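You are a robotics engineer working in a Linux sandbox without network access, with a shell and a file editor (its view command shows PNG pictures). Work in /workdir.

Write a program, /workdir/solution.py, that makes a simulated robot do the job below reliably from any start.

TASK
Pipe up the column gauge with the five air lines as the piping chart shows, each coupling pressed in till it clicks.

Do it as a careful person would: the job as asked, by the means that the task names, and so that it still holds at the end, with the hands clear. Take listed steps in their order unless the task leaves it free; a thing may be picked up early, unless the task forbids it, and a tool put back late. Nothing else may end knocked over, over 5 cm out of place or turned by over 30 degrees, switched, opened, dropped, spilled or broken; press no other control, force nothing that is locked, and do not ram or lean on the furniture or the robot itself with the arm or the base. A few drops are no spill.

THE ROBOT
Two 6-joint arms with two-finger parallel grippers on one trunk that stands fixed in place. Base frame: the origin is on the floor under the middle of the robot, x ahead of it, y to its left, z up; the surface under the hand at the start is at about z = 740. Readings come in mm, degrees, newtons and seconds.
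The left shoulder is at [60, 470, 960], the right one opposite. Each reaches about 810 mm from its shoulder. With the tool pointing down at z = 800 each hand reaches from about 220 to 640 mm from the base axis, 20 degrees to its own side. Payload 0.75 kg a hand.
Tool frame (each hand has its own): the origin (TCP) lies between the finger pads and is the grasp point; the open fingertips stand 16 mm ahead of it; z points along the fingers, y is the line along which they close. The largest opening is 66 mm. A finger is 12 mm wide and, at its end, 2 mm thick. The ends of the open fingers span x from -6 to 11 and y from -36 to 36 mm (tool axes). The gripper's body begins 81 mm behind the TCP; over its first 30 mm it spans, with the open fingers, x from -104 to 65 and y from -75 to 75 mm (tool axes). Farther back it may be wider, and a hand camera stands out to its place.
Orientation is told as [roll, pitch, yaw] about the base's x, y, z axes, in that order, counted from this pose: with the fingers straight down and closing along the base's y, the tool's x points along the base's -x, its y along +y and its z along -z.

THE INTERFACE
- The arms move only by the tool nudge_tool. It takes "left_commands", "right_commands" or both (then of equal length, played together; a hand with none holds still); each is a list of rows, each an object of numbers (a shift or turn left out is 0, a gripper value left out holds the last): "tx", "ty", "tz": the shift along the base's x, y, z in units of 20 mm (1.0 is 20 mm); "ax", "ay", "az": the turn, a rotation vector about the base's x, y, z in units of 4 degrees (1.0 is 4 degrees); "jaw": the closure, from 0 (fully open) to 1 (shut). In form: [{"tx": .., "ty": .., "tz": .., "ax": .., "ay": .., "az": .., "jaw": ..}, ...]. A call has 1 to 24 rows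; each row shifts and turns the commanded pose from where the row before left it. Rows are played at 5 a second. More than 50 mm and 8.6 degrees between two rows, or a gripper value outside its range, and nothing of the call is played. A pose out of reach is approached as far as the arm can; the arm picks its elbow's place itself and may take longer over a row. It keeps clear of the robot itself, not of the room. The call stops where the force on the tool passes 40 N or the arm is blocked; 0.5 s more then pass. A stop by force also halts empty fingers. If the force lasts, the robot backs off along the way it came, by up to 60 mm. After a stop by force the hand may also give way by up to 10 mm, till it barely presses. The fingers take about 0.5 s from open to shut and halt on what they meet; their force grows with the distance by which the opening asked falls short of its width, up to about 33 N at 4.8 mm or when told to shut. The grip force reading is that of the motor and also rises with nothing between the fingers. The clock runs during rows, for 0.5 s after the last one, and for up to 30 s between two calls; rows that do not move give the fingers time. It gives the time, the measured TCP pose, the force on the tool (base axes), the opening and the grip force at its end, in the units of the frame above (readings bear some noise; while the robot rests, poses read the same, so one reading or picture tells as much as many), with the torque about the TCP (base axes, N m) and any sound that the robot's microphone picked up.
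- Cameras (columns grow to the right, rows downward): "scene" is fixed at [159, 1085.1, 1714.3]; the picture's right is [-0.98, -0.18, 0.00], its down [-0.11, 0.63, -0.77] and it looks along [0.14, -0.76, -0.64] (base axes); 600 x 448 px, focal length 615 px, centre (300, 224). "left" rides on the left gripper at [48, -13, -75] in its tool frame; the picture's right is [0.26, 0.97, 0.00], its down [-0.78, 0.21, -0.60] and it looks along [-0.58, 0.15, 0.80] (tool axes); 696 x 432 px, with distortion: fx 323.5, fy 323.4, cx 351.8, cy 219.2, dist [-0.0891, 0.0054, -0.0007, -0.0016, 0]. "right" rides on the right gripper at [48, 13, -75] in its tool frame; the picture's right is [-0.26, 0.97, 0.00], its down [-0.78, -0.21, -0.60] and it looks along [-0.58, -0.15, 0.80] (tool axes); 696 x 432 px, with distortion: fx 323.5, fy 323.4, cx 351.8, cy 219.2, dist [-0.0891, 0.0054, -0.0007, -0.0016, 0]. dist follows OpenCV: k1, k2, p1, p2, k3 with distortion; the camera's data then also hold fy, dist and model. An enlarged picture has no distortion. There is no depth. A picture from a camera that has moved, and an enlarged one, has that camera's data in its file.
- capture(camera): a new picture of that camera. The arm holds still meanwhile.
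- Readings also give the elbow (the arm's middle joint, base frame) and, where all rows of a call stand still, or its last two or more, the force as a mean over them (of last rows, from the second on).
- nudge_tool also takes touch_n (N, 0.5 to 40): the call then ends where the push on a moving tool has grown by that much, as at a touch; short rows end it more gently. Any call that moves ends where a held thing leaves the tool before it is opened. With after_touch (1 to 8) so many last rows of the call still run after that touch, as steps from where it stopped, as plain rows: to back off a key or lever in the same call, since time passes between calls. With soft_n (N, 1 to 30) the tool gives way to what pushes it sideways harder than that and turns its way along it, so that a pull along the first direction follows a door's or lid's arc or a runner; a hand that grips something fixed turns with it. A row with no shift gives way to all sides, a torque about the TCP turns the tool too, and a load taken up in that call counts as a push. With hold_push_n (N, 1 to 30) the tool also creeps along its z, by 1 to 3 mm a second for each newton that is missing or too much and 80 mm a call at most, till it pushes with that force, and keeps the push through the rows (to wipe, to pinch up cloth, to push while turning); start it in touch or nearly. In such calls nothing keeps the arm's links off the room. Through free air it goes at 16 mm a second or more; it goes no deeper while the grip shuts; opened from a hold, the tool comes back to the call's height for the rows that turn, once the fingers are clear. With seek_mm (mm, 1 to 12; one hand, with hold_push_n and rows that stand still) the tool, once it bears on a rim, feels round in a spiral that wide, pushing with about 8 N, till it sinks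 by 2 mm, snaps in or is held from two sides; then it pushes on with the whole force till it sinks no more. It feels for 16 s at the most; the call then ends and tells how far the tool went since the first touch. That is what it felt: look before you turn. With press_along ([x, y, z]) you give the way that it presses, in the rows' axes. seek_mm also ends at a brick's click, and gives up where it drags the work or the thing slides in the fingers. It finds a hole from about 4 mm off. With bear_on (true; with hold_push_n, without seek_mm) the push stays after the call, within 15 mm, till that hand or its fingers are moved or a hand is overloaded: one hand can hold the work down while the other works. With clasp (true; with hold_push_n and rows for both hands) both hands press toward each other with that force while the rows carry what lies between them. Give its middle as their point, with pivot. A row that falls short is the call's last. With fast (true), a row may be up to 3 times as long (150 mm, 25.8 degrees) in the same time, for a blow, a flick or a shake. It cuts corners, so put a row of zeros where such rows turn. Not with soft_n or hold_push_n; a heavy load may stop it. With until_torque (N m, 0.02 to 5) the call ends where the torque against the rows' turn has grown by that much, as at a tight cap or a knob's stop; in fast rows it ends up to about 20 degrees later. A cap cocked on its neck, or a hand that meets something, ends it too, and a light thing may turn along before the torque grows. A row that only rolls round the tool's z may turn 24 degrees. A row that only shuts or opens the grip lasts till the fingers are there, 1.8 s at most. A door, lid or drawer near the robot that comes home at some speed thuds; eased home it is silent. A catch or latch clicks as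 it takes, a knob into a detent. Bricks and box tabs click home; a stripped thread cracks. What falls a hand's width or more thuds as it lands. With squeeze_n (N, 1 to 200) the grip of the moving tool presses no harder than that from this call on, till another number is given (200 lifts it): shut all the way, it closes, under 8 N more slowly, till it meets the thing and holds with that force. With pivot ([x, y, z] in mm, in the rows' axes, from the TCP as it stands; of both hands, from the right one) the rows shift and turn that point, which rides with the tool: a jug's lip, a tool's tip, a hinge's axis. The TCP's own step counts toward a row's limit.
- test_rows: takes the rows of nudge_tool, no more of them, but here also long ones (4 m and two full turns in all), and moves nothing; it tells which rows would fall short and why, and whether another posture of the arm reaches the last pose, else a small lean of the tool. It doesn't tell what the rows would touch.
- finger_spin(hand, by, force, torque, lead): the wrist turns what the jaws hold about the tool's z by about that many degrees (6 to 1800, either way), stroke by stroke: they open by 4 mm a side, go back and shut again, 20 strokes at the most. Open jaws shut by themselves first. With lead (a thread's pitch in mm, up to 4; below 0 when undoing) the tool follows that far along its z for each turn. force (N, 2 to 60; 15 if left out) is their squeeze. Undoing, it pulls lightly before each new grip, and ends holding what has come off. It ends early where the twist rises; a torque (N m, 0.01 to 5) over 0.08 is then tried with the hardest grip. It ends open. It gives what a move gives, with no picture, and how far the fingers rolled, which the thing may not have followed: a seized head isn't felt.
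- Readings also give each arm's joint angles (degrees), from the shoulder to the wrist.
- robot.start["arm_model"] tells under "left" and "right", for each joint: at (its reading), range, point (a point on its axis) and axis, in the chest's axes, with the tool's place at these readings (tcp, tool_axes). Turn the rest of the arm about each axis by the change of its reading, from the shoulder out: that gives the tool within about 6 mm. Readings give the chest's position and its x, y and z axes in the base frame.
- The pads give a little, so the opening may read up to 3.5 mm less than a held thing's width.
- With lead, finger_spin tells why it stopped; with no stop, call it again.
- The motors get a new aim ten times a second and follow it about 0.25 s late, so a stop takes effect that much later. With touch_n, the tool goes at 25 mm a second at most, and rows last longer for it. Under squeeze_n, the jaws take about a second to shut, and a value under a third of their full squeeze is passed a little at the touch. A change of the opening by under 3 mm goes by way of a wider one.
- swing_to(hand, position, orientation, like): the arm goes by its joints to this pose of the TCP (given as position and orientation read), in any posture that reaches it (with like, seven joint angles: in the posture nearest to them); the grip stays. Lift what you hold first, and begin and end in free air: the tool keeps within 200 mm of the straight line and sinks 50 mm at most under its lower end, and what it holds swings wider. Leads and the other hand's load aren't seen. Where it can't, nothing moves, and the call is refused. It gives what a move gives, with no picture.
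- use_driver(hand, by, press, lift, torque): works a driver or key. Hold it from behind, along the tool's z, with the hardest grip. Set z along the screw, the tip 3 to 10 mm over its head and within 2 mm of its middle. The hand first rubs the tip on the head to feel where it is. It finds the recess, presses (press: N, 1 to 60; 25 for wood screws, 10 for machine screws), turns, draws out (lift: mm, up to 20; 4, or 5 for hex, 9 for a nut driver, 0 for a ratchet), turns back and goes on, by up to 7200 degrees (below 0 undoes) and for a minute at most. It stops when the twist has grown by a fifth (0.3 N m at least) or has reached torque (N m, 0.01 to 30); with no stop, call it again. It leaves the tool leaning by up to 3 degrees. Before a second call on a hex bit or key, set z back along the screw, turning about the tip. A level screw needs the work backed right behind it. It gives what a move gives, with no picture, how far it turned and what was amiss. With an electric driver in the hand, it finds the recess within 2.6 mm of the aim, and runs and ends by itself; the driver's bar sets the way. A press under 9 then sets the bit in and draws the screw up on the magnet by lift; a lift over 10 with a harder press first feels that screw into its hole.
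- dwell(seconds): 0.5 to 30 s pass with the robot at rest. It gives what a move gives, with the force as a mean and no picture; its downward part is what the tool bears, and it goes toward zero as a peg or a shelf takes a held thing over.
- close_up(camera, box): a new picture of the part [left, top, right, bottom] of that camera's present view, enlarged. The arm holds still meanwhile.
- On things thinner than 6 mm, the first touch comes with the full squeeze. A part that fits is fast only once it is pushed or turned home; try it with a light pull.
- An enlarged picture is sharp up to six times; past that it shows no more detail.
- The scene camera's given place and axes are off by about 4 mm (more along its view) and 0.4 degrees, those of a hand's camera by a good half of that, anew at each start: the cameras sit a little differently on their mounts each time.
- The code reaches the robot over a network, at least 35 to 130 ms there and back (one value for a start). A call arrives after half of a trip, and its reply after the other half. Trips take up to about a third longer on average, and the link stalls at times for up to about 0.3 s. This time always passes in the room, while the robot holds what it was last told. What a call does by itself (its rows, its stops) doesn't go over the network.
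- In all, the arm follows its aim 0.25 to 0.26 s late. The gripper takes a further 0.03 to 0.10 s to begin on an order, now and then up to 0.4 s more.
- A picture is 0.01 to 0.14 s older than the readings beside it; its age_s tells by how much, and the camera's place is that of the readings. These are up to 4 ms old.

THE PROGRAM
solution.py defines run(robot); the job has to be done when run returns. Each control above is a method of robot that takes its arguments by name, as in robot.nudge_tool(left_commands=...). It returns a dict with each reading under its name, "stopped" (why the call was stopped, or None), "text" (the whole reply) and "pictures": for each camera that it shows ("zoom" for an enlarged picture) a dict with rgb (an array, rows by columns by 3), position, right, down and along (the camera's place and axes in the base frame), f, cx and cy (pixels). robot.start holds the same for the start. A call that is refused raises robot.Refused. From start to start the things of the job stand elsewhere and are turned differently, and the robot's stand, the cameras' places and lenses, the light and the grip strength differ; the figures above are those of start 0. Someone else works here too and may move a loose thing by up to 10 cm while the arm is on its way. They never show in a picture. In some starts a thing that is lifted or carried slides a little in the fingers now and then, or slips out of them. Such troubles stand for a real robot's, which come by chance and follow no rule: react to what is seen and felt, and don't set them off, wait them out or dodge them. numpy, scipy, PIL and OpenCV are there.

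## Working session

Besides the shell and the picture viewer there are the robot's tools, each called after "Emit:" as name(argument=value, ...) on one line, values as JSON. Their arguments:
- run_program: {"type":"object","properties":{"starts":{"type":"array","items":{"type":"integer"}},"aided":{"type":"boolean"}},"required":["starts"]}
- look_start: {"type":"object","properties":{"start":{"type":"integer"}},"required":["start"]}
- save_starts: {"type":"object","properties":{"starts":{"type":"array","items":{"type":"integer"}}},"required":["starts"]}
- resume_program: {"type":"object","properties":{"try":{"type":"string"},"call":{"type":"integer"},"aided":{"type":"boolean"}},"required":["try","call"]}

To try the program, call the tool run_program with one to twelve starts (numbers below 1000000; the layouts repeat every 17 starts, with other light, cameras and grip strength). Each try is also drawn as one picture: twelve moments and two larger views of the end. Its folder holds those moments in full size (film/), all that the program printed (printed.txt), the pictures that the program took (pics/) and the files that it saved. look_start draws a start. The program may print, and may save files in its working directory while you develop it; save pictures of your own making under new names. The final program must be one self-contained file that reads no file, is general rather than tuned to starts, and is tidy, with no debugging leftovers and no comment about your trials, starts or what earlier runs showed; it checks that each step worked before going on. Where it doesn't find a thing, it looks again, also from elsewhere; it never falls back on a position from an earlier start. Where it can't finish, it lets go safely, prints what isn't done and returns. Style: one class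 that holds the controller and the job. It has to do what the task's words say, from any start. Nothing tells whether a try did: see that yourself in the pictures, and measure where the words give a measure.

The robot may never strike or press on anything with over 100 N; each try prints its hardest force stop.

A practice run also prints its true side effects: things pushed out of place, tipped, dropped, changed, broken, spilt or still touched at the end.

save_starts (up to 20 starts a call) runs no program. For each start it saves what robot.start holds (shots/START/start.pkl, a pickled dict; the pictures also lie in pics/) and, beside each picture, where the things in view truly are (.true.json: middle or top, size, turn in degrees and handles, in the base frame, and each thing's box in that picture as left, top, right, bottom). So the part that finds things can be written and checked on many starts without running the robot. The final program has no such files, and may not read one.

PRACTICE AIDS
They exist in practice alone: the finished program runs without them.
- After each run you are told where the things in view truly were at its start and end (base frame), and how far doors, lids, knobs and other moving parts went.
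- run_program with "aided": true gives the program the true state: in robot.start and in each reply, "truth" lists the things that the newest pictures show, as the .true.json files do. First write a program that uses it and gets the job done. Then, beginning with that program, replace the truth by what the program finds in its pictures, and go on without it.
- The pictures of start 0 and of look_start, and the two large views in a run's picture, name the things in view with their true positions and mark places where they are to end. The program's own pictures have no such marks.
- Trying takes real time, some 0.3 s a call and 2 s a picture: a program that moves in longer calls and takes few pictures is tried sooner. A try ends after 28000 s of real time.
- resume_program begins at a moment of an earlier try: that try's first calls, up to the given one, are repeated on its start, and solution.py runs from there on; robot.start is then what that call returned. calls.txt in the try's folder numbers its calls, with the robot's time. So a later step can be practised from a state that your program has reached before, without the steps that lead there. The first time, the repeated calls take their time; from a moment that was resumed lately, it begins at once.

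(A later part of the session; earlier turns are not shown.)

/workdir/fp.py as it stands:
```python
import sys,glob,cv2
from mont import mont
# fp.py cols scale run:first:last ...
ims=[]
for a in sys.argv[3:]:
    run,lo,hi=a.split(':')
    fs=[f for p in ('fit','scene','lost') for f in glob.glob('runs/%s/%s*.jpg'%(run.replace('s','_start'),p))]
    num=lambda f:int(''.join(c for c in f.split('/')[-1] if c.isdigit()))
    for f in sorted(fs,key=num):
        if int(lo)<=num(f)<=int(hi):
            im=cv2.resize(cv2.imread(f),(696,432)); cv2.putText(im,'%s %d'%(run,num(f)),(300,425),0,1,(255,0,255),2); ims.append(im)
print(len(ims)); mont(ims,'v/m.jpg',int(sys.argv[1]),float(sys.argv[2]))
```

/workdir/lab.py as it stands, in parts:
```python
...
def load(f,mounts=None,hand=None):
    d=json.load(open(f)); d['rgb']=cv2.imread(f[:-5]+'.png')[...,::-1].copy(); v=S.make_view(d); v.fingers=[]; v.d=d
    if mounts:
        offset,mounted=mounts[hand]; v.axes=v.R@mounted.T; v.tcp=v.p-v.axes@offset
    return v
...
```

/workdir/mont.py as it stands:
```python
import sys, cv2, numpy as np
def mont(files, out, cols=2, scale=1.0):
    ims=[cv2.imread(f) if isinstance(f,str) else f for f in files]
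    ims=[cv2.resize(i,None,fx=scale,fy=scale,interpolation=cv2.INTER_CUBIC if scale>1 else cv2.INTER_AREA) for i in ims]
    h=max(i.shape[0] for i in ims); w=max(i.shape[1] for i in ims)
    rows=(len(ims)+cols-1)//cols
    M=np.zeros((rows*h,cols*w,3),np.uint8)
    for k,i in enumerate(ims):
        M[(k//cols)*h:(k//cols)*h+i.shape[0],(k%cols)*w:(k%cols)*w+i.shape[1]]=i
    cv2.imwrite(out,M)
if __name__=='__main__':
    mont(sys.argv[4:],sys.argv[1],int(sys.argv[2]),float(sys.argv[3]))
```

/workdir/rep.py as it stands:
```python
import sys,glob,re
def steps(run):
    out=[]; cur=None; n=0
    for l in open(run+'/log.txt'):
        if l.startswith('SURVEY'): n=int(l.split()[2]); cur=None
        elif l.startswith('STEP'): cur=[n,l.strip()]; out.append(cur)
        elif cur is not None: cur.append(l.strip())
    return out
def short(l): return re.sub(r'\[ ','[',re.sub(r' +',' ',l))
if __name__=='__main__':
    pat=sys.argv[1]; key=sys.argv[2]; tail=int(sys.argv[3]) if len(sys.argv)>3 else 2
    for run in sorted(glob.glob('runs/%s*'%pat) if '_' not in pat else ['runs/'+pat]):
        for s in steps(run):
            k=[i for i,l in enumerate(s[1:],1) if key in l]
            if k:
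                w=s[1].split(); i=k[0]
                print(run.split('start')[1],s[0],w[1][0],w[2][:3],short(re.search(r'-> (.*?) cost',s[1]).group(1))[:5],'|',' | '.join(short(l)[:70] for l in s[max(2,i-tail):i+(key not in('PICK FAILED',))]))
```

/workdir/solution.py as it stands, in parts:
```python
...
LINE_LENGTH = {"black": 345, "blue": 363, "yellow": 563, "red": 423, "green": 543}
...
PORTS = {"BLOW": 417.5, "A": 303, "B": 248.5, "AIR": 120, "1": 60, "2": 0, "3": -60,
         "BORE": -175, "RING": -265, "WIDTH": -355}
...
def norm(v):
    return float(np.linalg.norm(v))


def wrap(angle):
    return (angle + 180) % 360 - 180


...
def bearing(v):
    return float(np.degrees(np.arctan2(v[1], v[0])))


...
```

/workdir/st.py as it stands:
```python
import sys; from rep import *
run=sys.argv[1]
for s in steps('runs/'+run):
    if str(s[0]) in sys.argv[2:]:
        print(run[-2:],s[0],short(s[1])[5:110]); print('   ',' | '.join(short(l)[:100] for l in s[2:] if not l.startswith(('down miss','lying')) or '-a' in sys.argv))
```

View /workdir/v/m.jpg

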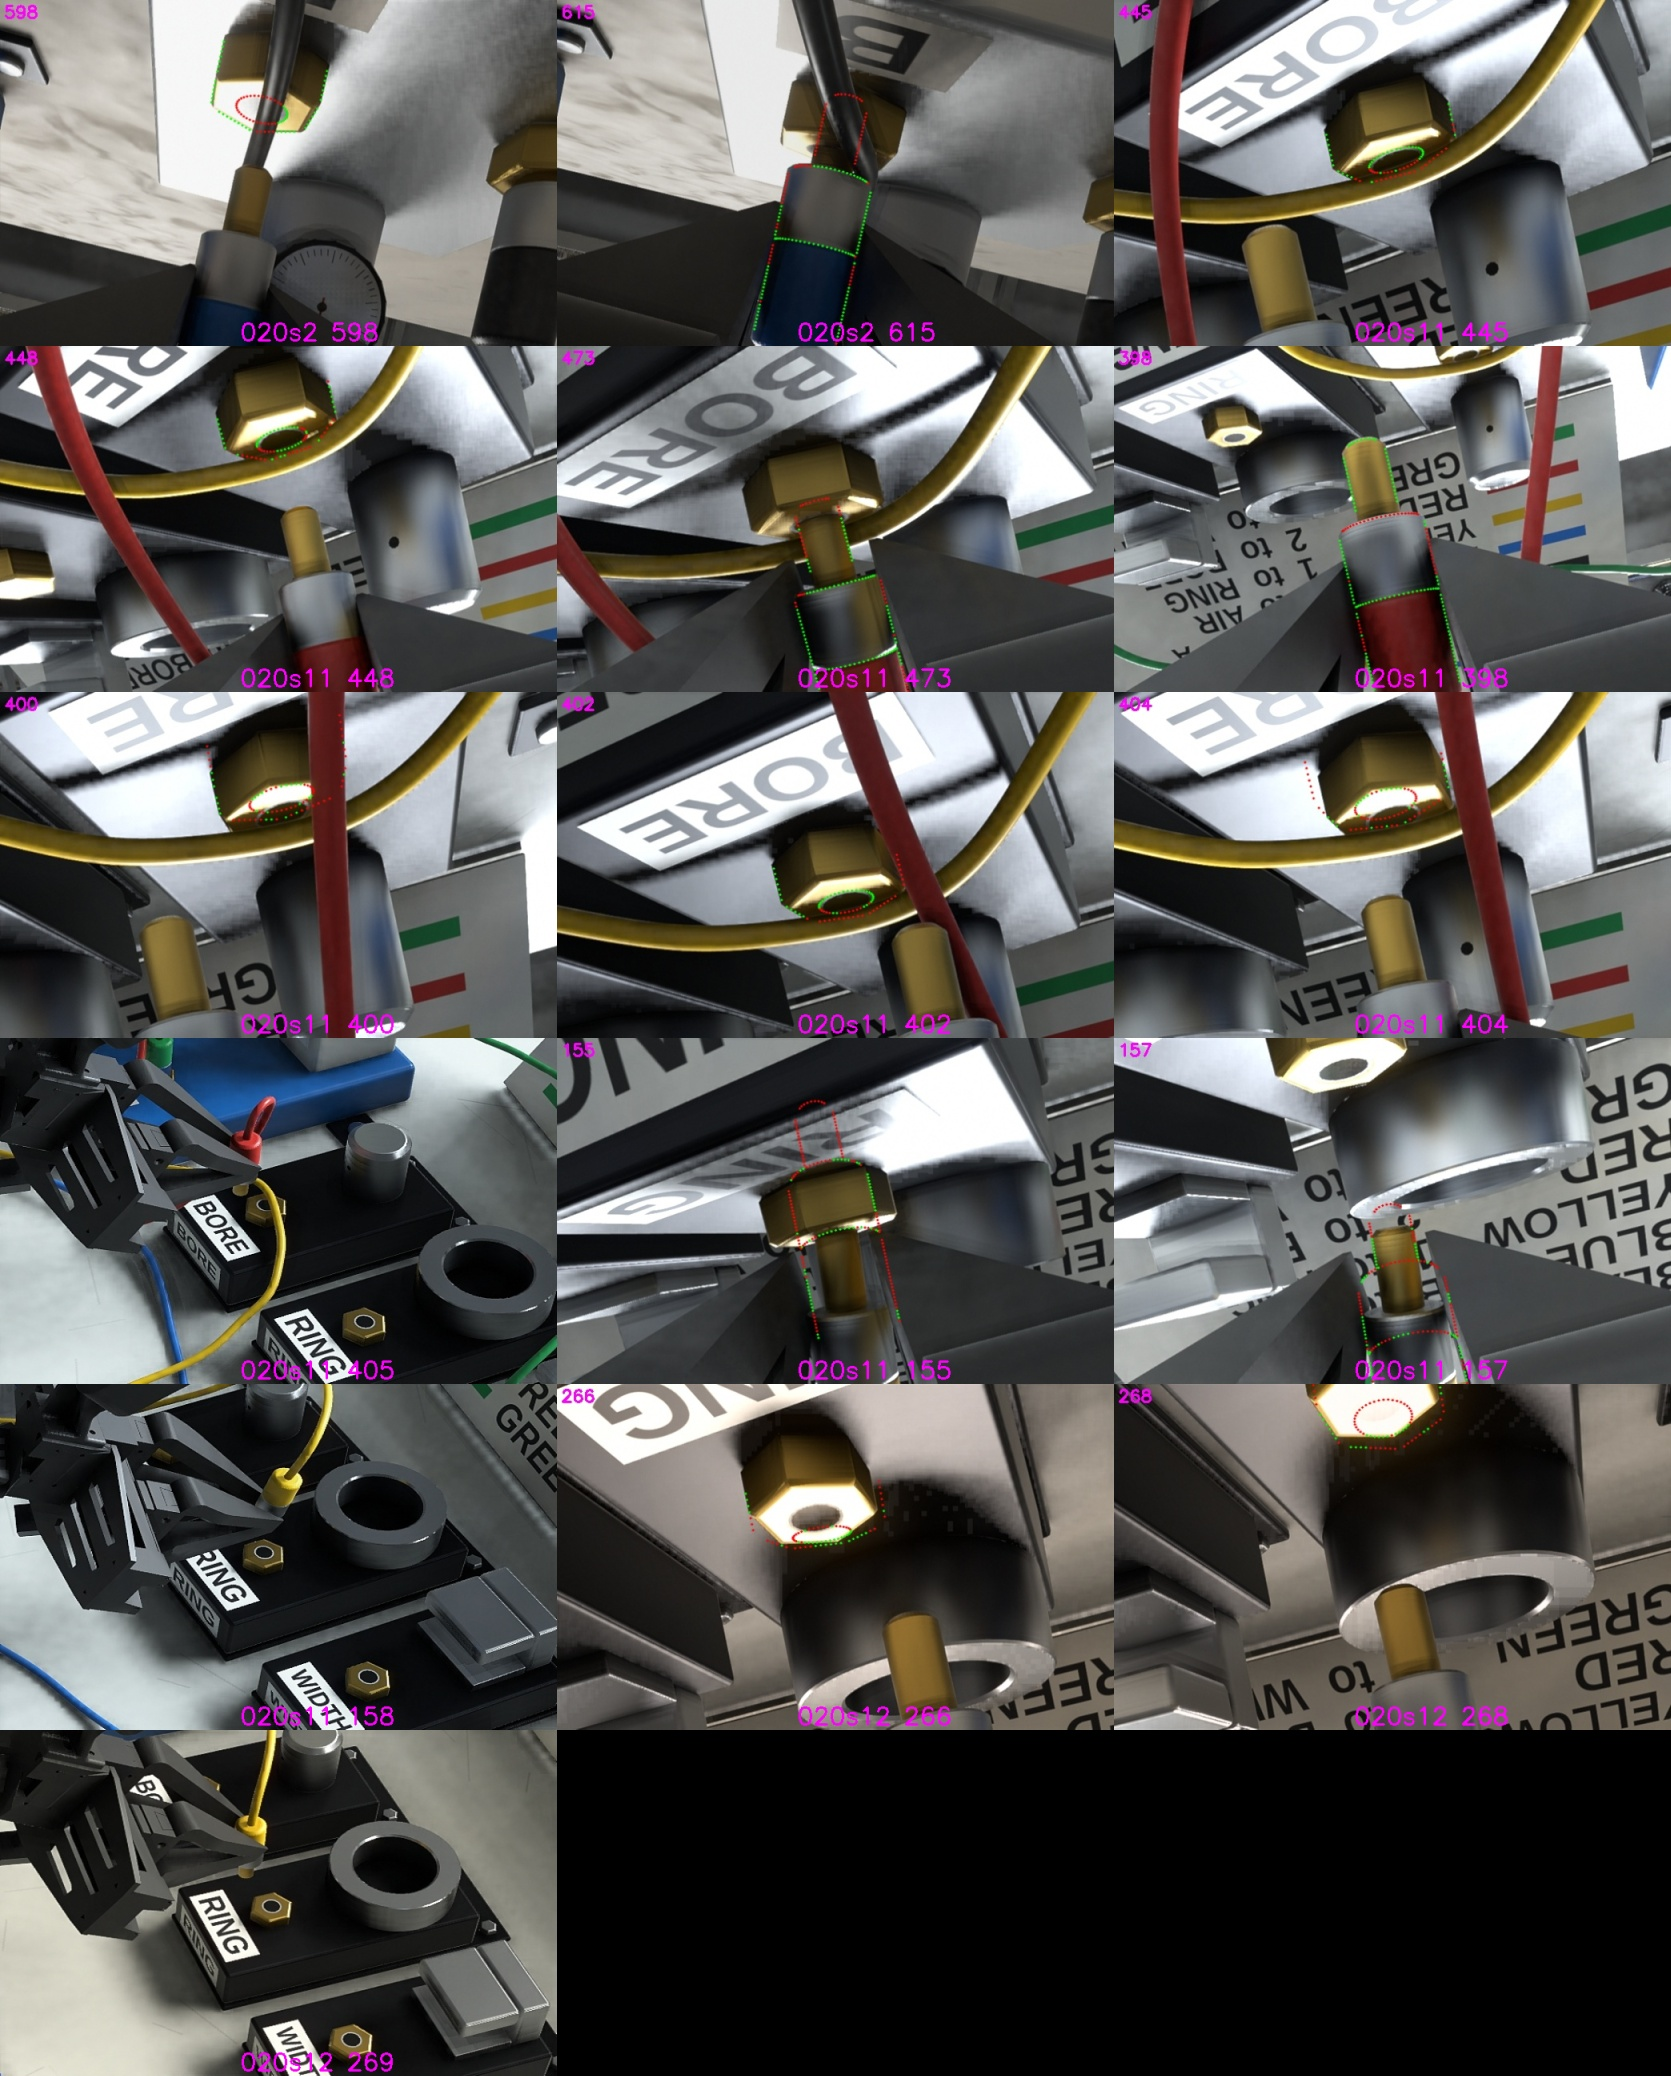

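```bash
cd /workdir && cat lab.py k.py t.py | head -120; cat > far.py <<'EOF'
import sys,glob,pickle,re
import numpy as np
from solution import *
from rep import steps
for run in sorted(glob.glob('runs/%s*'%sys.argv[1])):
    S=steps(run); ns=sorted(int(f.split('state')[-1][:-4]) for f in glob.glob(run+'/state*.pkl'))
    for s in S:
        a=pickle.load(open(run+'/state%03d.pkl'%s[0],'rb')); nx=[n for n in ns if n>s[0]]
        if not nx: continue
        b=pickle.load(open(run+'/state%03d.pkl'%nx[0],'rb'))
        new=[p for p in b['seated'] if p not in a['seated']]
        if not new: continue
        c=b['seated'][new[0]]
        if list(b['seated'].values()).count(c)==2 or len(a['loose'][c])<2: continue
        P=a['row_origin']+PORTS[new[0]]*a['row_axes'][:,1]
        xy=np.array(re.search(r'\[(.*?)\]',s[1]).group(1).split(),float)
        far=max(a['loose'][c],key=lambda e:norm(e.p[:2]-xy)); L=LINE_LENGTH[c]
        d=re.search(r'drag \[(.*?)\]',s[1]); d=np.array(d.group(1).split(),float)-P[:2] if d else None
        pol=lambda e:'slack %4.0f dir %4.0f yaw-dir %4.0f x %4.0f'%(L-norm((e.p-P)[:2]),wrap(bearing(e.p-P)-180),wrap(e.yaw-bearing(e.p-P)),e.p[0]-P[0])
        print(run.split('start')[1].rjust(2),c[:3],s[1].split()[1][0],new[0].ljust(5),pol(far),'->',pol(b['loose'][c][0]) if b['loose'][c] else 'LOST', '' if d is None else 'drag %s'%d.round())
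EOF
python3 far.py 020 | sort -k2,2 -k4,4
```

```text
import solution as S, numpy as np, pickle, json, glob, cv2, re, os
from types import SimpleNamespace as NS
S.dbg_fit=lambda *a:0
def views(run):
    """call number -> lazy view"""
    calls=[int(l.split()[0]) for l in open(run+'/calls.txt') if 'close_up' in l]
    fs=sorted(glob.glob(run+'/pics/*zoom.json'),key=lambda f:int(os.path.basename(f).split('_')[0]))
    return dict(zip(calls,fs))
def load(f,mounts=None,hand=None):
    d=json.load(open(f)); d['rgb']=cv2.imread(f[:-5]+'.png')[...,::-1].copy(); v=S.make_view(d); v.fingers=[]; v.d=d
    if mounts:
        offset,mounted=mounts[hand]; v.axes=v.R@mounted.T; v.tcp=v.p-v.axes@offset
    return v
def state(run,k=0): return pickle.load(open(sorted(glob.glob(run+'/state*.pkl'))[k],'rb'))
def fits(run):
    """(kind, hand, call, logline) for each fit picture, in order"""
    ns=sorted(int(f[-7:-4]) for f in glob.glob(run+'/fit*.jpg')); out=[]; hand=None; i=0; prev=None
    for l in open(run+'/log.txt'):
        w=l.split()
        if not w: continue
        if w[0]=='STEP': hand=w[1]
        if w[0] in('lying','held','drift','nut') and l.startswith('   '):
            if w[0]=='nut' and prev=='drift': out.append(('nut2',hand,ns[i-1],l))
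            elif w[0]=='nut' and prev=='held' and len(out)>1 and out[-2][0]=='drift': out.append(('nut2',hand,ns[i-2],l))
            elif i<len(ns): out.append((w[0],hand,ns[i],l)); i+=1
            prev=w[0]
    return out
def draw(v,outline,fit):
    im=v.rgb[...,::-1].copy(); _,px,_,_=S.edge_points(v,outline,fit.p,fit.R)
    for u in px: cv2.circle(im,(int(u[0]*16),int(u[1]*16)),12,(0,0,255),-1,cv2.LINE_AA,4)
    return im
from lab import *
from mont import mont
import time,sys,os
os.chdir('v'); maps=[]
for run in sorted(glob.glob('../runs/016_start*')):
    st=state(run); V=views(run); n=int(sorted(glob.glob(run+'/state*.pkl'))[0][-7:-4]); tops=[]; t=time.time()
    me=S.GaugePiper.__new__(S.GaugePiper); me.__dict__.update(st); me.reading={'clock':0}
    for k,c in enumerate([c for c in V if c<=n][-8:]):
        hand='left' if k%4<2 else 'right'; v=load(V[c],st['mount'],hand); e=st['camera_error'][hand]; off,mt=st['mount'][hand]
        v.tcp=v.tcp+e[3:]; v.R=S.turn(e[:3])@v.R; v.axes=v.R@mt.T; v.p=v.tcp+v.axes@off; v.fingers=[v.tcp+S.finger_points(0,s)@v.axes.T for s in(1,-1)]
        tops.append(S.top_view(v,747))
    S.DEV.n=int(run[-1]); S.dbg=lambda *a:print(*a) if a[0]=='STEP' else 0
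    me.read_table(tops); t1=time.time(); me.choose(); print('%.1f %.1f'%(t1-t,time.time()-t1),me.crossings)
    maps.append(cv2.imread('map%03d.jpg'%S.DEV.n))
mont(maps[:4],'m.jpg',1,1); mont(maps[4:],'m2.jpg',1,1)
import solution as S, numpy as np, pickle, json, time
from types import SimpleNamespace as NS
rows=np.load('v/rows.npy')
for i in range(17):
    st=pickle.load(open('shots/%d/start.pkl'%i,'rb')); me=S.GaugePiper(NS(start=st))
    me.row_origin=np.r_[np.round(rows[i,:2],-1),782]
    T=json.load(open('shots/%d/pics/000_scene.true.json'%i))['things']
    me.loose={c:[] for c in S.CHART}; me.strands={}
    for c in S.CHART:
        ln=[t for t in T if t['name']==c+' air line']
        P=np.array(ln[0]['corners']); me.strands[c]=np.concatenate([np.linspace(a,b,int(np.linalg.norm(a-b))) for a,b in zip(P[:-1,:2],P[1:,:2])])
        for t in T:
            if t['name']==c+' coupling':
                C=np.array(t['centre']); e=min(P,key=lambda x:abs(np.linalg.norm(C-x)-21)); y=t['yaw']+90
                if S.level(y)@(C-e)<0: y+=180
                me.loose[c].append(NS(colour=c,p=C,yaw=S.wrap(y),score=1,clearance=30))
    print('==',i,me.row_origin[:2]); out=[]; t0=time.time()
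    S.dbg_steps=lambda *a:0
    for k in range(16):
        if len(me.seated)==10: break
        s=me.choose()
        if s is None: out.append('STUCK'); break
        far=[e for e in me.loose[s.end.colour] if e is not s.end]
        if s.port:
            me.seated[s.port]=s.end.colour; me.loose[s.end.colour]=far
            out.append('%s:%s/%d/%d%s'%(s.hand[0],s.port,S.wrap(s.plug.yaw-180),s.cost,'+drag' if s.drag else '')); W=s.drag and s.drag.p*[1,1,0]+[0,0,747]
        else:
            out.append('%s:MOVE-%s(l%d)'%(s.hand[0],s.end.colour,s.grip.lean)); s.end.p=s.spot.p; s.end.yaw=s.spot.yaw; W=s.spot.p
        if W is not None and far:
            f=far[0]; L=np.sqrt(S.LINE_LENGTH[f.colour]**2-123**2)
            if S.norm(f.p-W)>L: f.yaw=S.bearing(f.p-W); f.p=W+L*S.unit(f.p-W)
    print(' '.join(out),'%.0fs'%(time.time()-t0))
 0 bla l A     slack  138 dir  -37 yaw-dir  -73 x -166 -> slack  139 dir  -22 yaw-dir   30 x -191 
 1 bla l A     slack  139 dir  -36 yaw-dir  -54 x -166 -> slack  135 dir  -28 yaw-dir   34 x -186 
 2 bla l A     slack  -53 dir   69 yaw-dir   20 x -144 -> slack  184 dir   49 yaw-dir   -1 x -106 drag [-139.  128.]
 3 bla l A     slack   96 dir  -58 yaw-dir  -47 x -131 -> slack  118 dir  -56 yaw-dir   26 x -126 
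 4 bla l A     slack   81 dir  -47 yaw-dir  -53 x -181 -> slack  100 dir  -42 yaw-dir   13 x -183 
 5 bla l A     slack   96 dir  -46 yaw-dir  -64 x -172 -> slack  108 dir  -38 yaw-dir   20 x -186 
 6 bla l A     slack   53 dir  -31 yaw-dir  -56 x -249 -> slack  107 dir  -19 yaw-dir   20 x -225 drag [-174. -234.]
 7 bla l A     slack   84 dir  -63 yaw-dir  -45 x -120 -> slack  103 dir  -56 yaw-dir   15 x -135 
 8 bla l A     slack  101 dir  -25 yaw-dir  -71 x -221 -> slack  119 dir  -25 yaw-dir   30 x -205 
 9 bla l A     slack  122 dir  -34 yaw-dir  -60 x -186 -> slack  129 dir  -23 yaw-dir   18 x -198 
11 bla l A     slack  129 dir  -62 yaw-dir  -32 x -102 -> slack  130 dir  -60 yaw-dir   30 x -109 
12 bla l A     slack   13 dir   41 yaw-dir   62 x -249 -> slack  142 dir    8 yaw-dir  -36 x -201 drag [-140.  207.]
 2 blu r AIR   slack  186 dir   -9 yaw-dir  -68 x -175 -> slack  185 dir   10 yaw-dir   49 x -176 
 7 blu r AIR   slack   92 dir   64 yaw-dir -159 x -119 -> slack   84 dir   60 yaw-dir  -19 x -140 
 9 blu r AIR   slack  118 dir   34 yaw-dir -110 x -203 -> slack  124 dir   27 yaw-dir    7 x -213 
 0 blu l B     slack -119 dir   66 yaw-dir   23 x -194 -> slack  156 dir   39 yaw-dir  -49 x -161 drag [-141.  141.]
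 1 blu l B     slack -164 dir   69 yaw-dir   30 x -191 -> slack  111 dir   24 yaw-dir  -16 x -230 drag [-175.  141.]
 4 blu l B     slack -166 dir   71 yaw-dir   22 x -173 -> slack  162 dir   34 yaw-dir  -52 x -166 drag [-173.  144.]
 5 blu l B     slack -150 dir   61 yaw-dir   -3 x -249 -> slack  187 dir   19 yaw-dir  -28 x -166 drag [-176.  181.]
 6 blu l B     slack -102 dir   78 yaw-dir  103 x  -93 -> slack  230 dir   40 yaw-dir   34 x -102 drag [-175.  101.]
 8 blu l B     slack -138 dir   66 yaw-dir   15 x -201 -> slack  187 dir   37 yaw-dir  -27 x -141 drag [-140.  141.]
11 blu l B     slack  -12 dir   85 yaw-dir   47 x  -33 -> slack  136 dir   68 yaw-dir  -25 x  -84 drag [-246.   58.]
12 blu l B     slack -107 dir   72 yaw-dir    5 x -148 -> slack  125 dir   33 yaw-dir  -30 x -200 drag [-245.  142.]
 1 gre l 3     slack   70 dir  -64 yaw-dir  -21 x -210 -> slack  120 dir  -50 yaw-dir    2 x -274 
 4 gre l 3     slack  295 dir   50 yaw-dir   43 x -160 -> slack  303 dir   46 yaw-dir    1 x -166 
 5 gre r 3     slack  181 dir   71 yaw-dir  -24 x -120 -> slack  177 dir   71 yaw-dir  -21 x -121 
 0 gre r WIDTH slack -125 dir  -85 yaw-dir  -12 x  -62 -> slack  194 dir  -70 yaw-dir  -24 x -121 drag [-140. -136.]
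 2 gre r WIDTH slack -108 dir  -78 yaw-dir   -4 x -131 -> slack  178 dir  -65 yaw-dir  -18 x -154 drag [-176. -134.]
 3 gre r WIDTH slack -161 dir  -81 yaw-dir  -15 x -113 -> slack  153 dir  -69 yaw-dir  -12 x -141 drag [-141.  -94.]
 6 gre r WIDTH slack -186 dir  -78 yaw-dir  -16 x -154 -> slack  209 dir  -64 yaw-dir  -15 x -145 drag [-174. -136.]
 7 gre r WIDTH slack  -74 dir  -75 yaw-dir  -18 x -159 -> slack  203 dir  -63 yaw-dir  -20 x -157 drag [-175. -135.]
 8 gre r WIDTH slack -167 dir  -81 yaw-dir  -13 x -116 -> slack  184 dir  -68 yaw-dir  -12 x -136 drag [-175.  -95.]
 9 gre r WIDTH slack -140 dir  -79 yaw-dir  -13 x -131 -> slack  170 dir  -64 yaw-dir  -14 x -163 drag [-212. -132.]
11 gre r WIDTH slack -181 dir  -77 yaw-dir  -14 x -163 -> slack  212 dir  -64 yaw-dir  -16 x -146 drag [-173. -138.]
12 gre r WIDTH slack -131 dir  -81 yaw-dir  -10 x -109 -> slack  146 dir  -70 yaw-dir  -23 x -135 drag [-245.  -95.]
 0 red l 2     slack  147 dir   37 yaw-dir   43 x -219 -> slack  154 dir   30 yaw-dir  -33 x -233 
 1 red l 2     slack  227 dir   17 yaw-dir   58 x -188 -> LOST 
 2 red l 2     slack  227 dir    5 yaw-dir   81 x -195 -> LOST 
 4 red l 2     slack  140 dir   42 yaw-dir   27 x -208 -> slack  133 dir   35 yaw-dir  -26 x -239 
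 6 red l 2     slack  143 dir   46 yaw-dir   41 x -195 -> slack  132 dir   39 yaw-dir   -9 x -225 
 7 red l 2     slack  315 dir   68 yaw-dir   36 x  -40 -> slack  302 dir   60 yaw-dir  114 x  -61 
 8 red l 2     slack  111 dir   51 yaw-dir   46 x -198 -> slack  113 dir   50 yaw-dir    6 x -198 
11 red l 2     slack  141 dir   41 yaw-dir   44 x -212 -> slack  144 dir   36 yaw-dir   22 x -225 
 3 red r BORE  slack  -79 dir  -72 yaw-dir  -20 x -156 -> slack  144 dir  -38 yaw-dir   22 x -220 drag [-211. -153.]
 5 red r BORE  slack  125 dir  -49 yaw-dir -125 x -194 -> slack  212 dir  -22 yaw-dir  -22 x -196 drag [-139. -236.]
 9 red r BORE  slack   44 dir  -77 yaw-dir  -53 x  -84 -> slack  123 dir  -65 yaw-dir   17 x -127 drag [-246.  -72.]
 0 yel l 1     slack  156 dir   72 yaw-dir   14 x -128 -> slack  171 dir   71 yaw-dir   19 x -128 
 2 yel l 1     slack  195 dir   61 yaw-dir   19 x -180 -> slack  210 dir   60 yaw-dir   21 x -177 
 4 yel l 1     slack  260 dir   70 yaw-dir   18 x -105 -> slack  250 dir   61 yaw-dir   24 x -151 
 5 yel l 1     slack  200 dir   73 yaw-dir   12 x -105 -> slack  216 dir   73 yaw-dir   24 x -102 
 6 yel l 1     slack  164 dir   69 yaw-dir   18 x -142 -> slack  174 dir   69 yaw-dir   17 x -139 
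 7 yel l 1     slack  174 dir   73 yaw-dir   14 x -111 -> slack  194 dir   72 yaw-dir   22 x -114 
11 yel r 1     slack  191 dir   62 yaw-dir  -29 x -176 -> slack  188 dir   62 yaw-dir  -24 x -178 
12 yel l 1     slack  208 dir   74 yaw-dir   13 x  -97 -> slack  214 dir   73 yaw-dir   25 x -102 
 1 yel r RING  slack   56 dir  -81 yaw-dir  -16 x  -78 -> slack  161 dir  -76 yaw-dir  -19 x  -96 drag [-175. -105.]
 3 yel r RING  slack   55 dir  -82 yaw-dir  -10 x  -68 -> slack  205 dir  -75 yaw-dir  -24 x  -94 drag [-246. -103.]
 8 yel r RING  slack  -53 dir  -85 yaw-dir   -8 x  -58 -> slack  174 dir  -76 yaw-dir  -16 x  -95 drag [-245. -106.]
 9 yel r RING  slack  -63 dir  -84 yaw-dir   -9 x  -64 -> slack  162 dir  -73 yaw-dir  -12 x -116 drag [-176. -103.]
```

```bash
cd /workdir && python3 st.py 020_start11 110 | cut -c1-1500; python3 st.py 020_start9 426 578 638 | cut -c1-1500; python3 st.py 020_start1 521 544 -a| cut -c1-800; python3 st.py 020_start6 466 -a; python3 fp.py 4 0.6 020s9:436:460 020s9:588:600 020s9:650:700 020s1:530:560 020s6:476:490
```

```text
11 110 right yellow [450.4 -288.8] -> RING cost 47.8 rank 17.9 lean 33 skew 0 az -9.1 ahead 130 drag [298. -443.
    fit 0.95 [-1.1 1.9 6.2] 2.7 | fit 0.89 [-2.3 1.5 -1.9] -0.6 | touch [-1.5 -1.1 -3.2] False [-2.8, -1.8, 1.8] | width 13.1 | held 0.74 [6.9 -2.3 13.1] [0.5 58.9 -0.3] | nut 0.72 [-5.3 2.4 2.5] [-0.2 -2.3 1.9] | port off [-7.6 8.5 -3.8] [-5.8 1.9 1.3] | drift 0.90 [-0.1 0. -0.4] [-0.3 1.5 0. ] | nut 0.73 [0.9 0.8 2. ] [0.4 -2.6 2.5] | in [-0.2 0.5 2.7] [-0.6 -0.7 0.8] | in [-0. 1. 2.] [-0.9 -1. 1.7] | in [-0.1 1.4 -0.1] [-1.1 -0.5 1.7] | in [-0.5 1.2 -2.2] [-1.3 -0.5 2.3] | in [-0.2 1.2 -2.3] [-3.3 -1.4 5.4] | in [0.7 1.2 -2.4] [-4.4 -1.9 8. ] | seek False [3.8 0.9 -9.6] [-3.7 -5.5 8.1] | pr [0.3 -0.5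 -0.3] [-0.6 -3.1 10.1] | pr [-0.6 -1.2 -3.4] [2.5 -1. 10.3] | pr [-1. -1. -4.9] [4.1 -0.3 10.2] | pr [-1.5 -2.5 -8. ] [3.7 -0.5 12.4] | press False 4 [-1.5 -2.5 -8. ] [3.7 -0.5 12.4] | held 0.31 [10.6 -1.3 23.7] [0.6 48.4 -0.3] | socket [14.8 -3.7 -24.9] | held 0.41 [0.7 -0.9 4.6] [1.2 36.4 -0.4] | PLUG FAILED 12.4
t9 426 right green [370.7 -138.9] -> 3 cost 21.4 rank 0 lean 33 skew 0 az -0.7 ahead 130 drag None
    fit 0.97 [1.2 -1.9 8. ] 0.8 | fit 0.95 [-0.3 -0.2 -1.9] 0.2 | touch [2.2 2. -2.2] False [-0.5, -1.1, 2.5] | width 12.9 | held 0.44 [8.9 3. 8.4] [-2.3 50.1 1.1] | PLUG FAILED 12.9
t9 578 right green [375.8 -34.7] -> 3 cost 16.1 rank 0 lean 33 skew 0 az -15.7 ahead 130 drag None
    fit 0.97 [0. -1. 7.8] -1.8 | fit 0.97 [-0.7 -0.5 -0.8] 0.1 | touch [2.1 1.4 3.5] True [-1.3, -0.5, 3.9] | touch [1.1 1.4 3.2] False [-0.8, -1.7, 3.5] | width 0.1 | then 0.1 | PICK FAILED
t9 638 right green [476.7 -3.3] -> 3 cost 28.1 rank 0 lean 33 skew -12 az -15.7 ahead 130 drag None
    fit 0.97 [0.5 -3.2 10.1] -2.2 | fit 0.94 [-1. -1. -1.3] -0.1 | touch [-1.4 0.3 -4.1] False [-0.3, 0.1, 1.6] | width 12.7 | held 0.56 [8.5 1. 15.7] [0.2 59. -0.2] | nut 0.87 [1. 2.9 1.2] [2.2 -0.7 0.4] | port off [-4. 6.6 -2.3] [0.9 1. 0.3] | drift 0.59 [0.2 -0.1 -0.4] [-0.6 -0.4 -0. ] | nut 0.89 [0.1 0.8 0.8] [2.2 -0.5 1. ] | in [0.9 0.3 2.9] [0. -0.2 0. ] | in [0.9 0.1 1.5] [0.7 0.5 -0.1] | in [1.3 0.4 1.7] [1.9 2. -0.2] | in [1.2 0.5 0.3] [2.6 2.1 0.2] | in [1.3 0.6 0.2] [1.5 1.5 2.4] | in [1.2 0.6 0.1] [2.8 2.2 3.9] | in [1.2 0.7 0.1] [2.1 1.4 4.9] | in [1.4 0.8 -0.1] [1.9 2.1 6.1] | in [1.7 0.9 -0.2] [1. 0.9 8.8] | seek False [0.7 1.9 -6.8] [-1.1 -1.7 9.2] | pr [-0.5 -0.3 -0.7] [-1.1 -0.5 11.9] | pr [-2.1 0.8 -4.1] [-1.2 0.2 13.1] | press False 2 [-2.1 0.8 -4.1] [-1.2 0.2 13.1] | held 0.61 [-0.6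 1.2 10.3] [0.2 47.2 -0.1] | socket [3.8 2.6 0.7] | held 0.71 [-1. 1.1 11. ] [0.1 47.3 -0. ] | drift 0.72 [-0. 0. 0.3] [0. 0.9 0. ] | nut 0.63 [2.8 -0.3 0.5] [0.8 -1.2 -0.1] | in [0.3 0.1 2.2] [0.1 0.6 -0.1] | in [0.7 0.6 1. ] [0.8 1.5 0.8] | in [1.1 1.2 1.2] [1.8 2.6 -0.1] | in [1.6 1.6 1. ] [2. 3.2 1.7] | in [1.4 1.6 0.8] [3.3 4.2 4.7] | in [1.4 1.6 0.7] [2.5 4.1 5.5] | in [1.5 1.6 0.7] [1.6 3.3 6. ] | in [1.9 1.6 0.4] [0.2 2.2 7.7] | seek False [-6.9 3.1 -10.4] [-1.2 -1.5 -0. ] | pr [-0.3 -0.1 -0.4] [-0.1 -0.3 3. ] | pr [-0.2 0. -0.4] [0.4 0.4 3.4] | pr [-0.8 0.2 -0.9] [-0.5 -0.5 5.6] | pr [-2.9 1.2 -4.4] [-1.3 0. 6.6] | pr [-5.5 1.4 -9.5] [-0.2 -0.4 7.9] | press False 5 [-5
t1 521 left black [346. 515.5] -> BLOW cost 2.2 rank 0 lean 33 skew 0 az -30.0 ahead 130 drag None
    lying 1.00 [-3.3 5.9 0. ] | fit 0.94 [-0.2 0.9 -8.3] -0.3 | down miss [1.4 -1.5 1.1] 0 | fit 0.43 [-0.2 -9.3 5.2] 1.1 | PICK FAILED
t1 544 left black [362. 351.9] -> BLOW cost 2.2 rank 0 lean 33 skew 0 az -30.0 ahead 130 drag None
    lying 1.00 [-18.5 13. 0. ] | fit 0.80 [-2.5 0.7 -14.2] -0.4 | down miss [1.2 -1.1 1.1] 1 | fit 0.26 [-7.6 -3.6 2.9] 0.8 | PICK FAILED
t6 466 right green [443.2 -23.4] -> 3 cost 0.5 rank 18 lean 33 skew 0 az 5.3 ahead 130 drag None
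    lying 1.00 [9.7 7. 0. ] | fit 0.98 [0.6 -1.1 1.9] 0.8 | down miss [-1.1 -0.5 -0.7] 0 | fit 0.93 [-2.2 0.4 -0. ] 0.6 | down miss [0.3 -1.5 1.2] 3 | touch [3.6 2.6 5. ] False [-0.4, -1.2, 4.3] | touch [3.7 2.7 4.7] True [-0.3, -1.2, 4.8] | width 0.2 | then 0.2 | PICK FAILED
10
```

View /workdir/v/m.jpg

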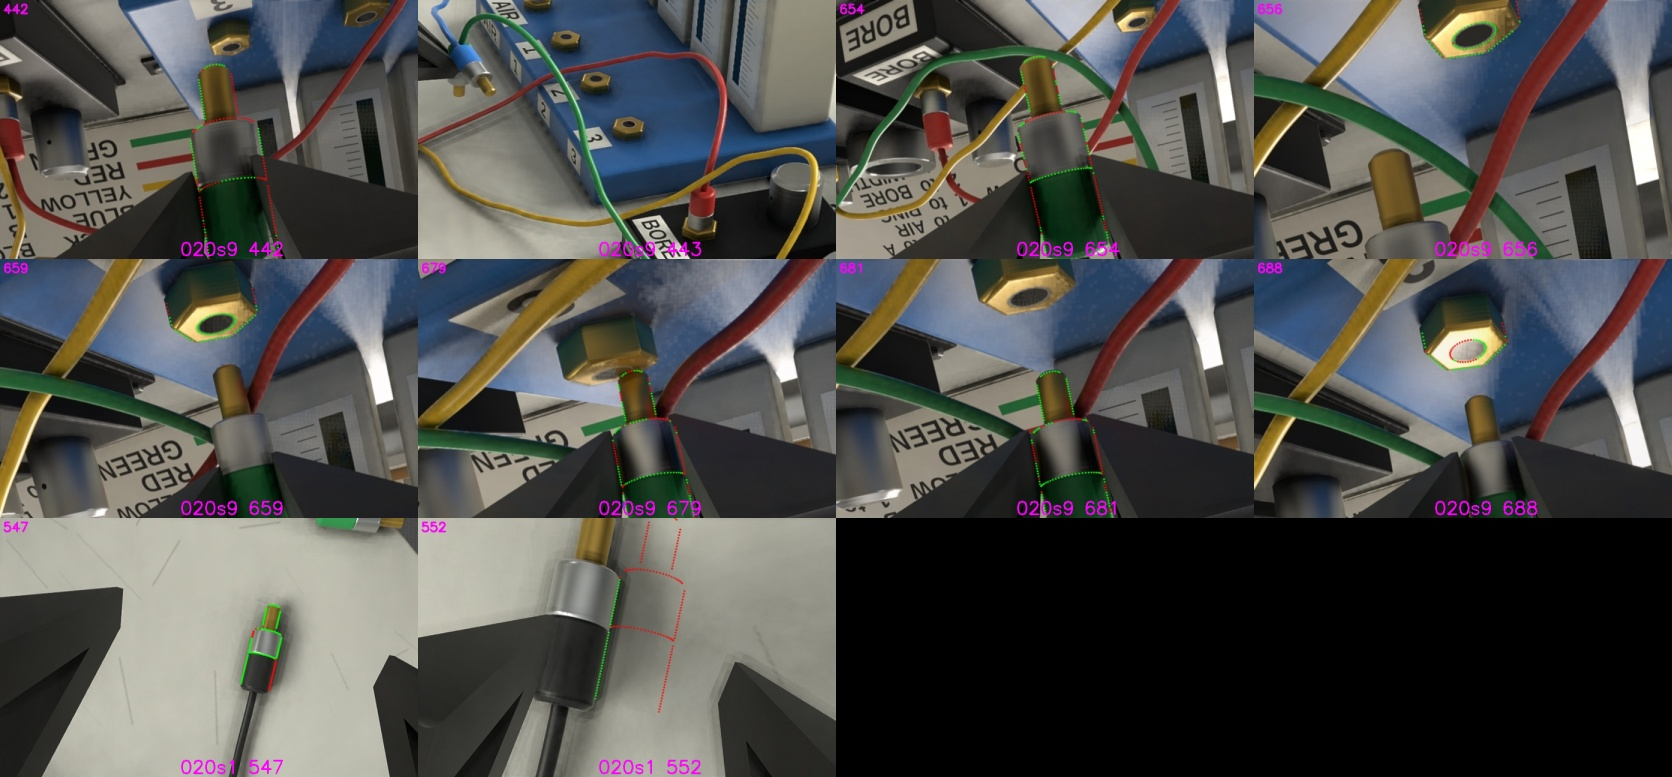

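```bash
cd /workdir && cat > ins.py <<'EOF'
import sys,glob,re,collections
import numpy as np
from rep import *
cnt=collections.Counter(); shares=[]; held=[]
for run in sorted(glob.glob('runs/%s*'%sys.argv[1])):
    for s in steps(run):
        L=[short(l) for l in s[2:]]
        k=[i for i,l in enumerate(L) if l.startswith('drift')]
        for a,b in zip(k,k[1:]+[len(L)]):
            seg=L[a:b]; nut=[l for l in seg if l.startswith('nut')]
            if not any(l.startswith('in ') for l in seg): continue
            shares.append(float(nut[0].split()[1]))
            seek=[l for l in seg if l.startswith('seek')]; pr=[l.split()[1][0] for l in seg if l.startswith('press')]; so=[l for l in seg if l.startswith('socket')]
            cnt[(bool(seek),''.join(pr))]+=1
            if seek:
                last=[l for l in seg if l.startswith('in ')][-1]
                print(run.split('start')[1],s[0],s[1].split()[1][0],s[1].split('-> ')[1].split()[0],nut[0][:8],last[:22],'|',seek[0][:28],'|',''.join(pr),so[:1])
        held+=[float(l.split()[1]) for l in L if l.startswith('held')][:1]
print(cnt); print(np.percentile(shares,[2,5,10,25,50,75])); print(np.percentile(held,[2,5,10,25,50,75]))
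EOF
python3 ins.py 020
```

```text
0 27 l A nut 0.95 in [-0.4 -0.3 -1.9] [- | seek False [-0.3 1. -8.7] [- | FT ['socket [-1.4 0.7 -9.3]']
0 265 r BORE nut 0.71 in [2.1 1.4 -0.1] [-2. | seek False [-1.7 -0.9 -7.3]  | FT ['socket [0.1 0.1 -7.3]']
0 353 r 3 nut 0.63 in [1.3 0. 0.5] [-5.4  | seek False [-2.5 -1.3 -9.3]  | T []
1 28 l A nut 1.00 in [1.8 -1.1 -1.1] [-3 | seek False [0.1 -1.5 -9.7] [ | T []
1 339 l 2 nut 0.94 in [-0.4 -1.2 -2.5] [- | seek False [-1.5 -1.3 -9.8]  | T []
1 569 l BLOW nut 0.50 in [-0.3 -0.6 0.3] [-6 | seek False [1.8 1.1 -7.8] [- | T []
11 110 r RING nut 0.73 in [0.7 1.2 -2.4] [-4. | seek False [3.8 0.9 -9.6] [- | F ['socket [14.8 -3.7 -24.9]']
11 424 r BORE nut 0.57 in [2.2 1.7 -0.7] [1.7 | seek False [-2.1 -1.1 -10.4] | FFFF ['socket [-2.3 0.6 -3.7]']
12 424 r 3 nut 0.94 in [1.9 1.6 0.1] [-2.5 | seek False [0.9 0.7 -3.5] [- | F ['socket [3.6 0.9 0.3]']
12 604 l B nut 1.00 in [1. -0.5 -1.5] [-5. | seek False [1.9 0.4 -7.8] [- | FT ['socket [-1.7 0.3 -7.3]']
2 103 l 1 nut 0.91 in [0.7 -1.4 -1.7] [-2 | seek False [-2.5 1. -7.3] [- | FFT ['socket [3. 1. -6.8]']
2 262 r 3 nut 0.94 in [0.6 0.1 -3.1] [-3. | seek False [0.5 -0.8 -10.1]  | FT ['socket [-2.5 -0.5 -10.5]']
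3 25 l A nut 1.00 in [0.4 -0.4 -1.1] [-8 | seek False [-0. -0.1 -6.4] [ | FT ['socket [-1. -0.1 -8.1]']
3 610 r RING nut 0.87 in [3.5 -0.4 -0.6] [-4 | seek False [-1.6 0.1 -9.3] [ | FT ['socket [-1.4 0.6 -9.7]']
4 196 r BORE nut 0.27 in [0.8 -0.1 1.1] [-6. | seek False [0. 3.7 -7.7] [-0 | T []
4 673 l AIR nut 0.74 in [1.4 -1.1 1.1] [-0. | seek False [-3.9 -0.2 -5.2]  | T []
5 202 r BORE nut 0.82 in [1.1 -0.2 -0.1] [-5 | seek False [-2.5 0.5 -9.4] [ | T []
6 79 l BLOW nut 0.97 in [0.8 -0.5 -1.1] [-7 | seek False [-0.6 -0.7 -8.8]  | FT ['socket [-1.4 -1.4 -9.8]']
6 156 l 2 nut 0.93 in [1.2 -1.2 -0.5] [-7 | seek False [-0.3 -0.5 -6.6]  | FT ['socket [2.3 -0.2 -7.5]']
6 324 l 1 nut 0.88 in [1.4 -1.2 -1.6] [-4 | seek False [-4.2 -0.2 -11.6] | FT ['socket [-1.3 -1. -9.5]']
6 557 r RING nut 0.81 in [-0.2 -0.3 -1.4] [- | seek False [1.9 0. -3.3] [3. | F ['socket [1.8 -0. -1.3]']
7 175 r WIDTH nut 0.89 in [1.2 0.2 0.4] [-3.4 | seek False [-4.3 -1.2 -7.7]  | FT ['socket [-1.8 -0.9 -8.2]']
7 530 r BORE nut 0.99 in [0.4 -0.6 0.7] [-5. | seek False [1. -1. -6.7] [-2 | FT ['socket [-3.5 0.1 -6.6]']
7 670 l BLOW nut 0.97 in [1.4 -1.1 -1. ] [-1 | seek False [-2.4 -1.1 -9.5]  | FT ['socket [-1.3 -1.1 -10.1]']
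7 810 l B nut 0.88 in [1.2 -0.6 -2.6] [-4 | seek True [2.2 0. -14. ] [-0 | T []
8 25 l A nut 0.99 in [1.5 -0.8 -1.3] [-5 | seek False [1.6 -0.6 -7.5] [ | FT ['socket [-1.1 -0.8 -7.7]']
8 232 r BORE nut 0.87 in [-0. 0.7 -0.5] [-6. | seek False [-1.5 0.3 -8.6] [ | FT ['socket [-2.1 0.7 -8.6]']
8 371 r WIDTH nut 0.90 in [0.6 0.5 -1.2] [-6. | seek False [-0. -0.2 -8.4] [ | FT ['socket [-2.2 0.6 -9.5]']
8 448 r 3 nut 0.95 in [0.9 0.6 0.5] [-5.7 | seek False [-2.5 0.5 -8.5] [ | T []
8 625 l B nut 1.00 in [1.6 -0.8 -0.2] [-1 | seek False [-0.6 -0.4 -8.9]  | T []
8 748 l AIR nut 0.92 in [0.6 -1. -2. ] [-4. | seek False [0.3 -0.7 -8.5] [ | T []
9 76 l BLOW nut 1.00 in [1. -0.8 0.3] [-3.1 | seek False [-0.2 -1.3 -8.7]  | T []
9 191 r BORE nut 0.85 in [2.6 0.7 -1.9] [-3. | seek False [2.9 0.3 -7.2] [- | FT ['socket [-2.4 0.4 -7.5]']
9 638 r 3 nut 0.89 in [1.7 0.9 -0.2] [1.  | seek False [0.7 1.9 -6.8] [- | F ['socket [3.8 2.6 0.7]']
9 638 r 3 nut 0.63 in [1.9 1.6 0.4] [0.2  | seek False [-6.9 3.1 -10.4]  | F ['socket [-20.9 3. -31.8]']
9 932 l B nut 0.99 in [1.8 -1.9 0.2] [-3. | seek False [0.8 -1. -6. ] [- | FT ['socket [-2.4 -0.8 -5.7]']
Counter({(False, 'T'): 45, (False, 'FT'): 34, (True, 'FT'): 17, (True, 'T'): 12, (True, 'F'): 5, (False, 'F'): 2, (True, 'FFFF'): 1, (True, 'FFT'): 1, (False, 'FFFF'): 1})
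[0.5034 0.5285 0.624  0.85   0.91   0.99  ]
[0.5634 0.6085 0.637  0.68   0.71   0.76  ]
```

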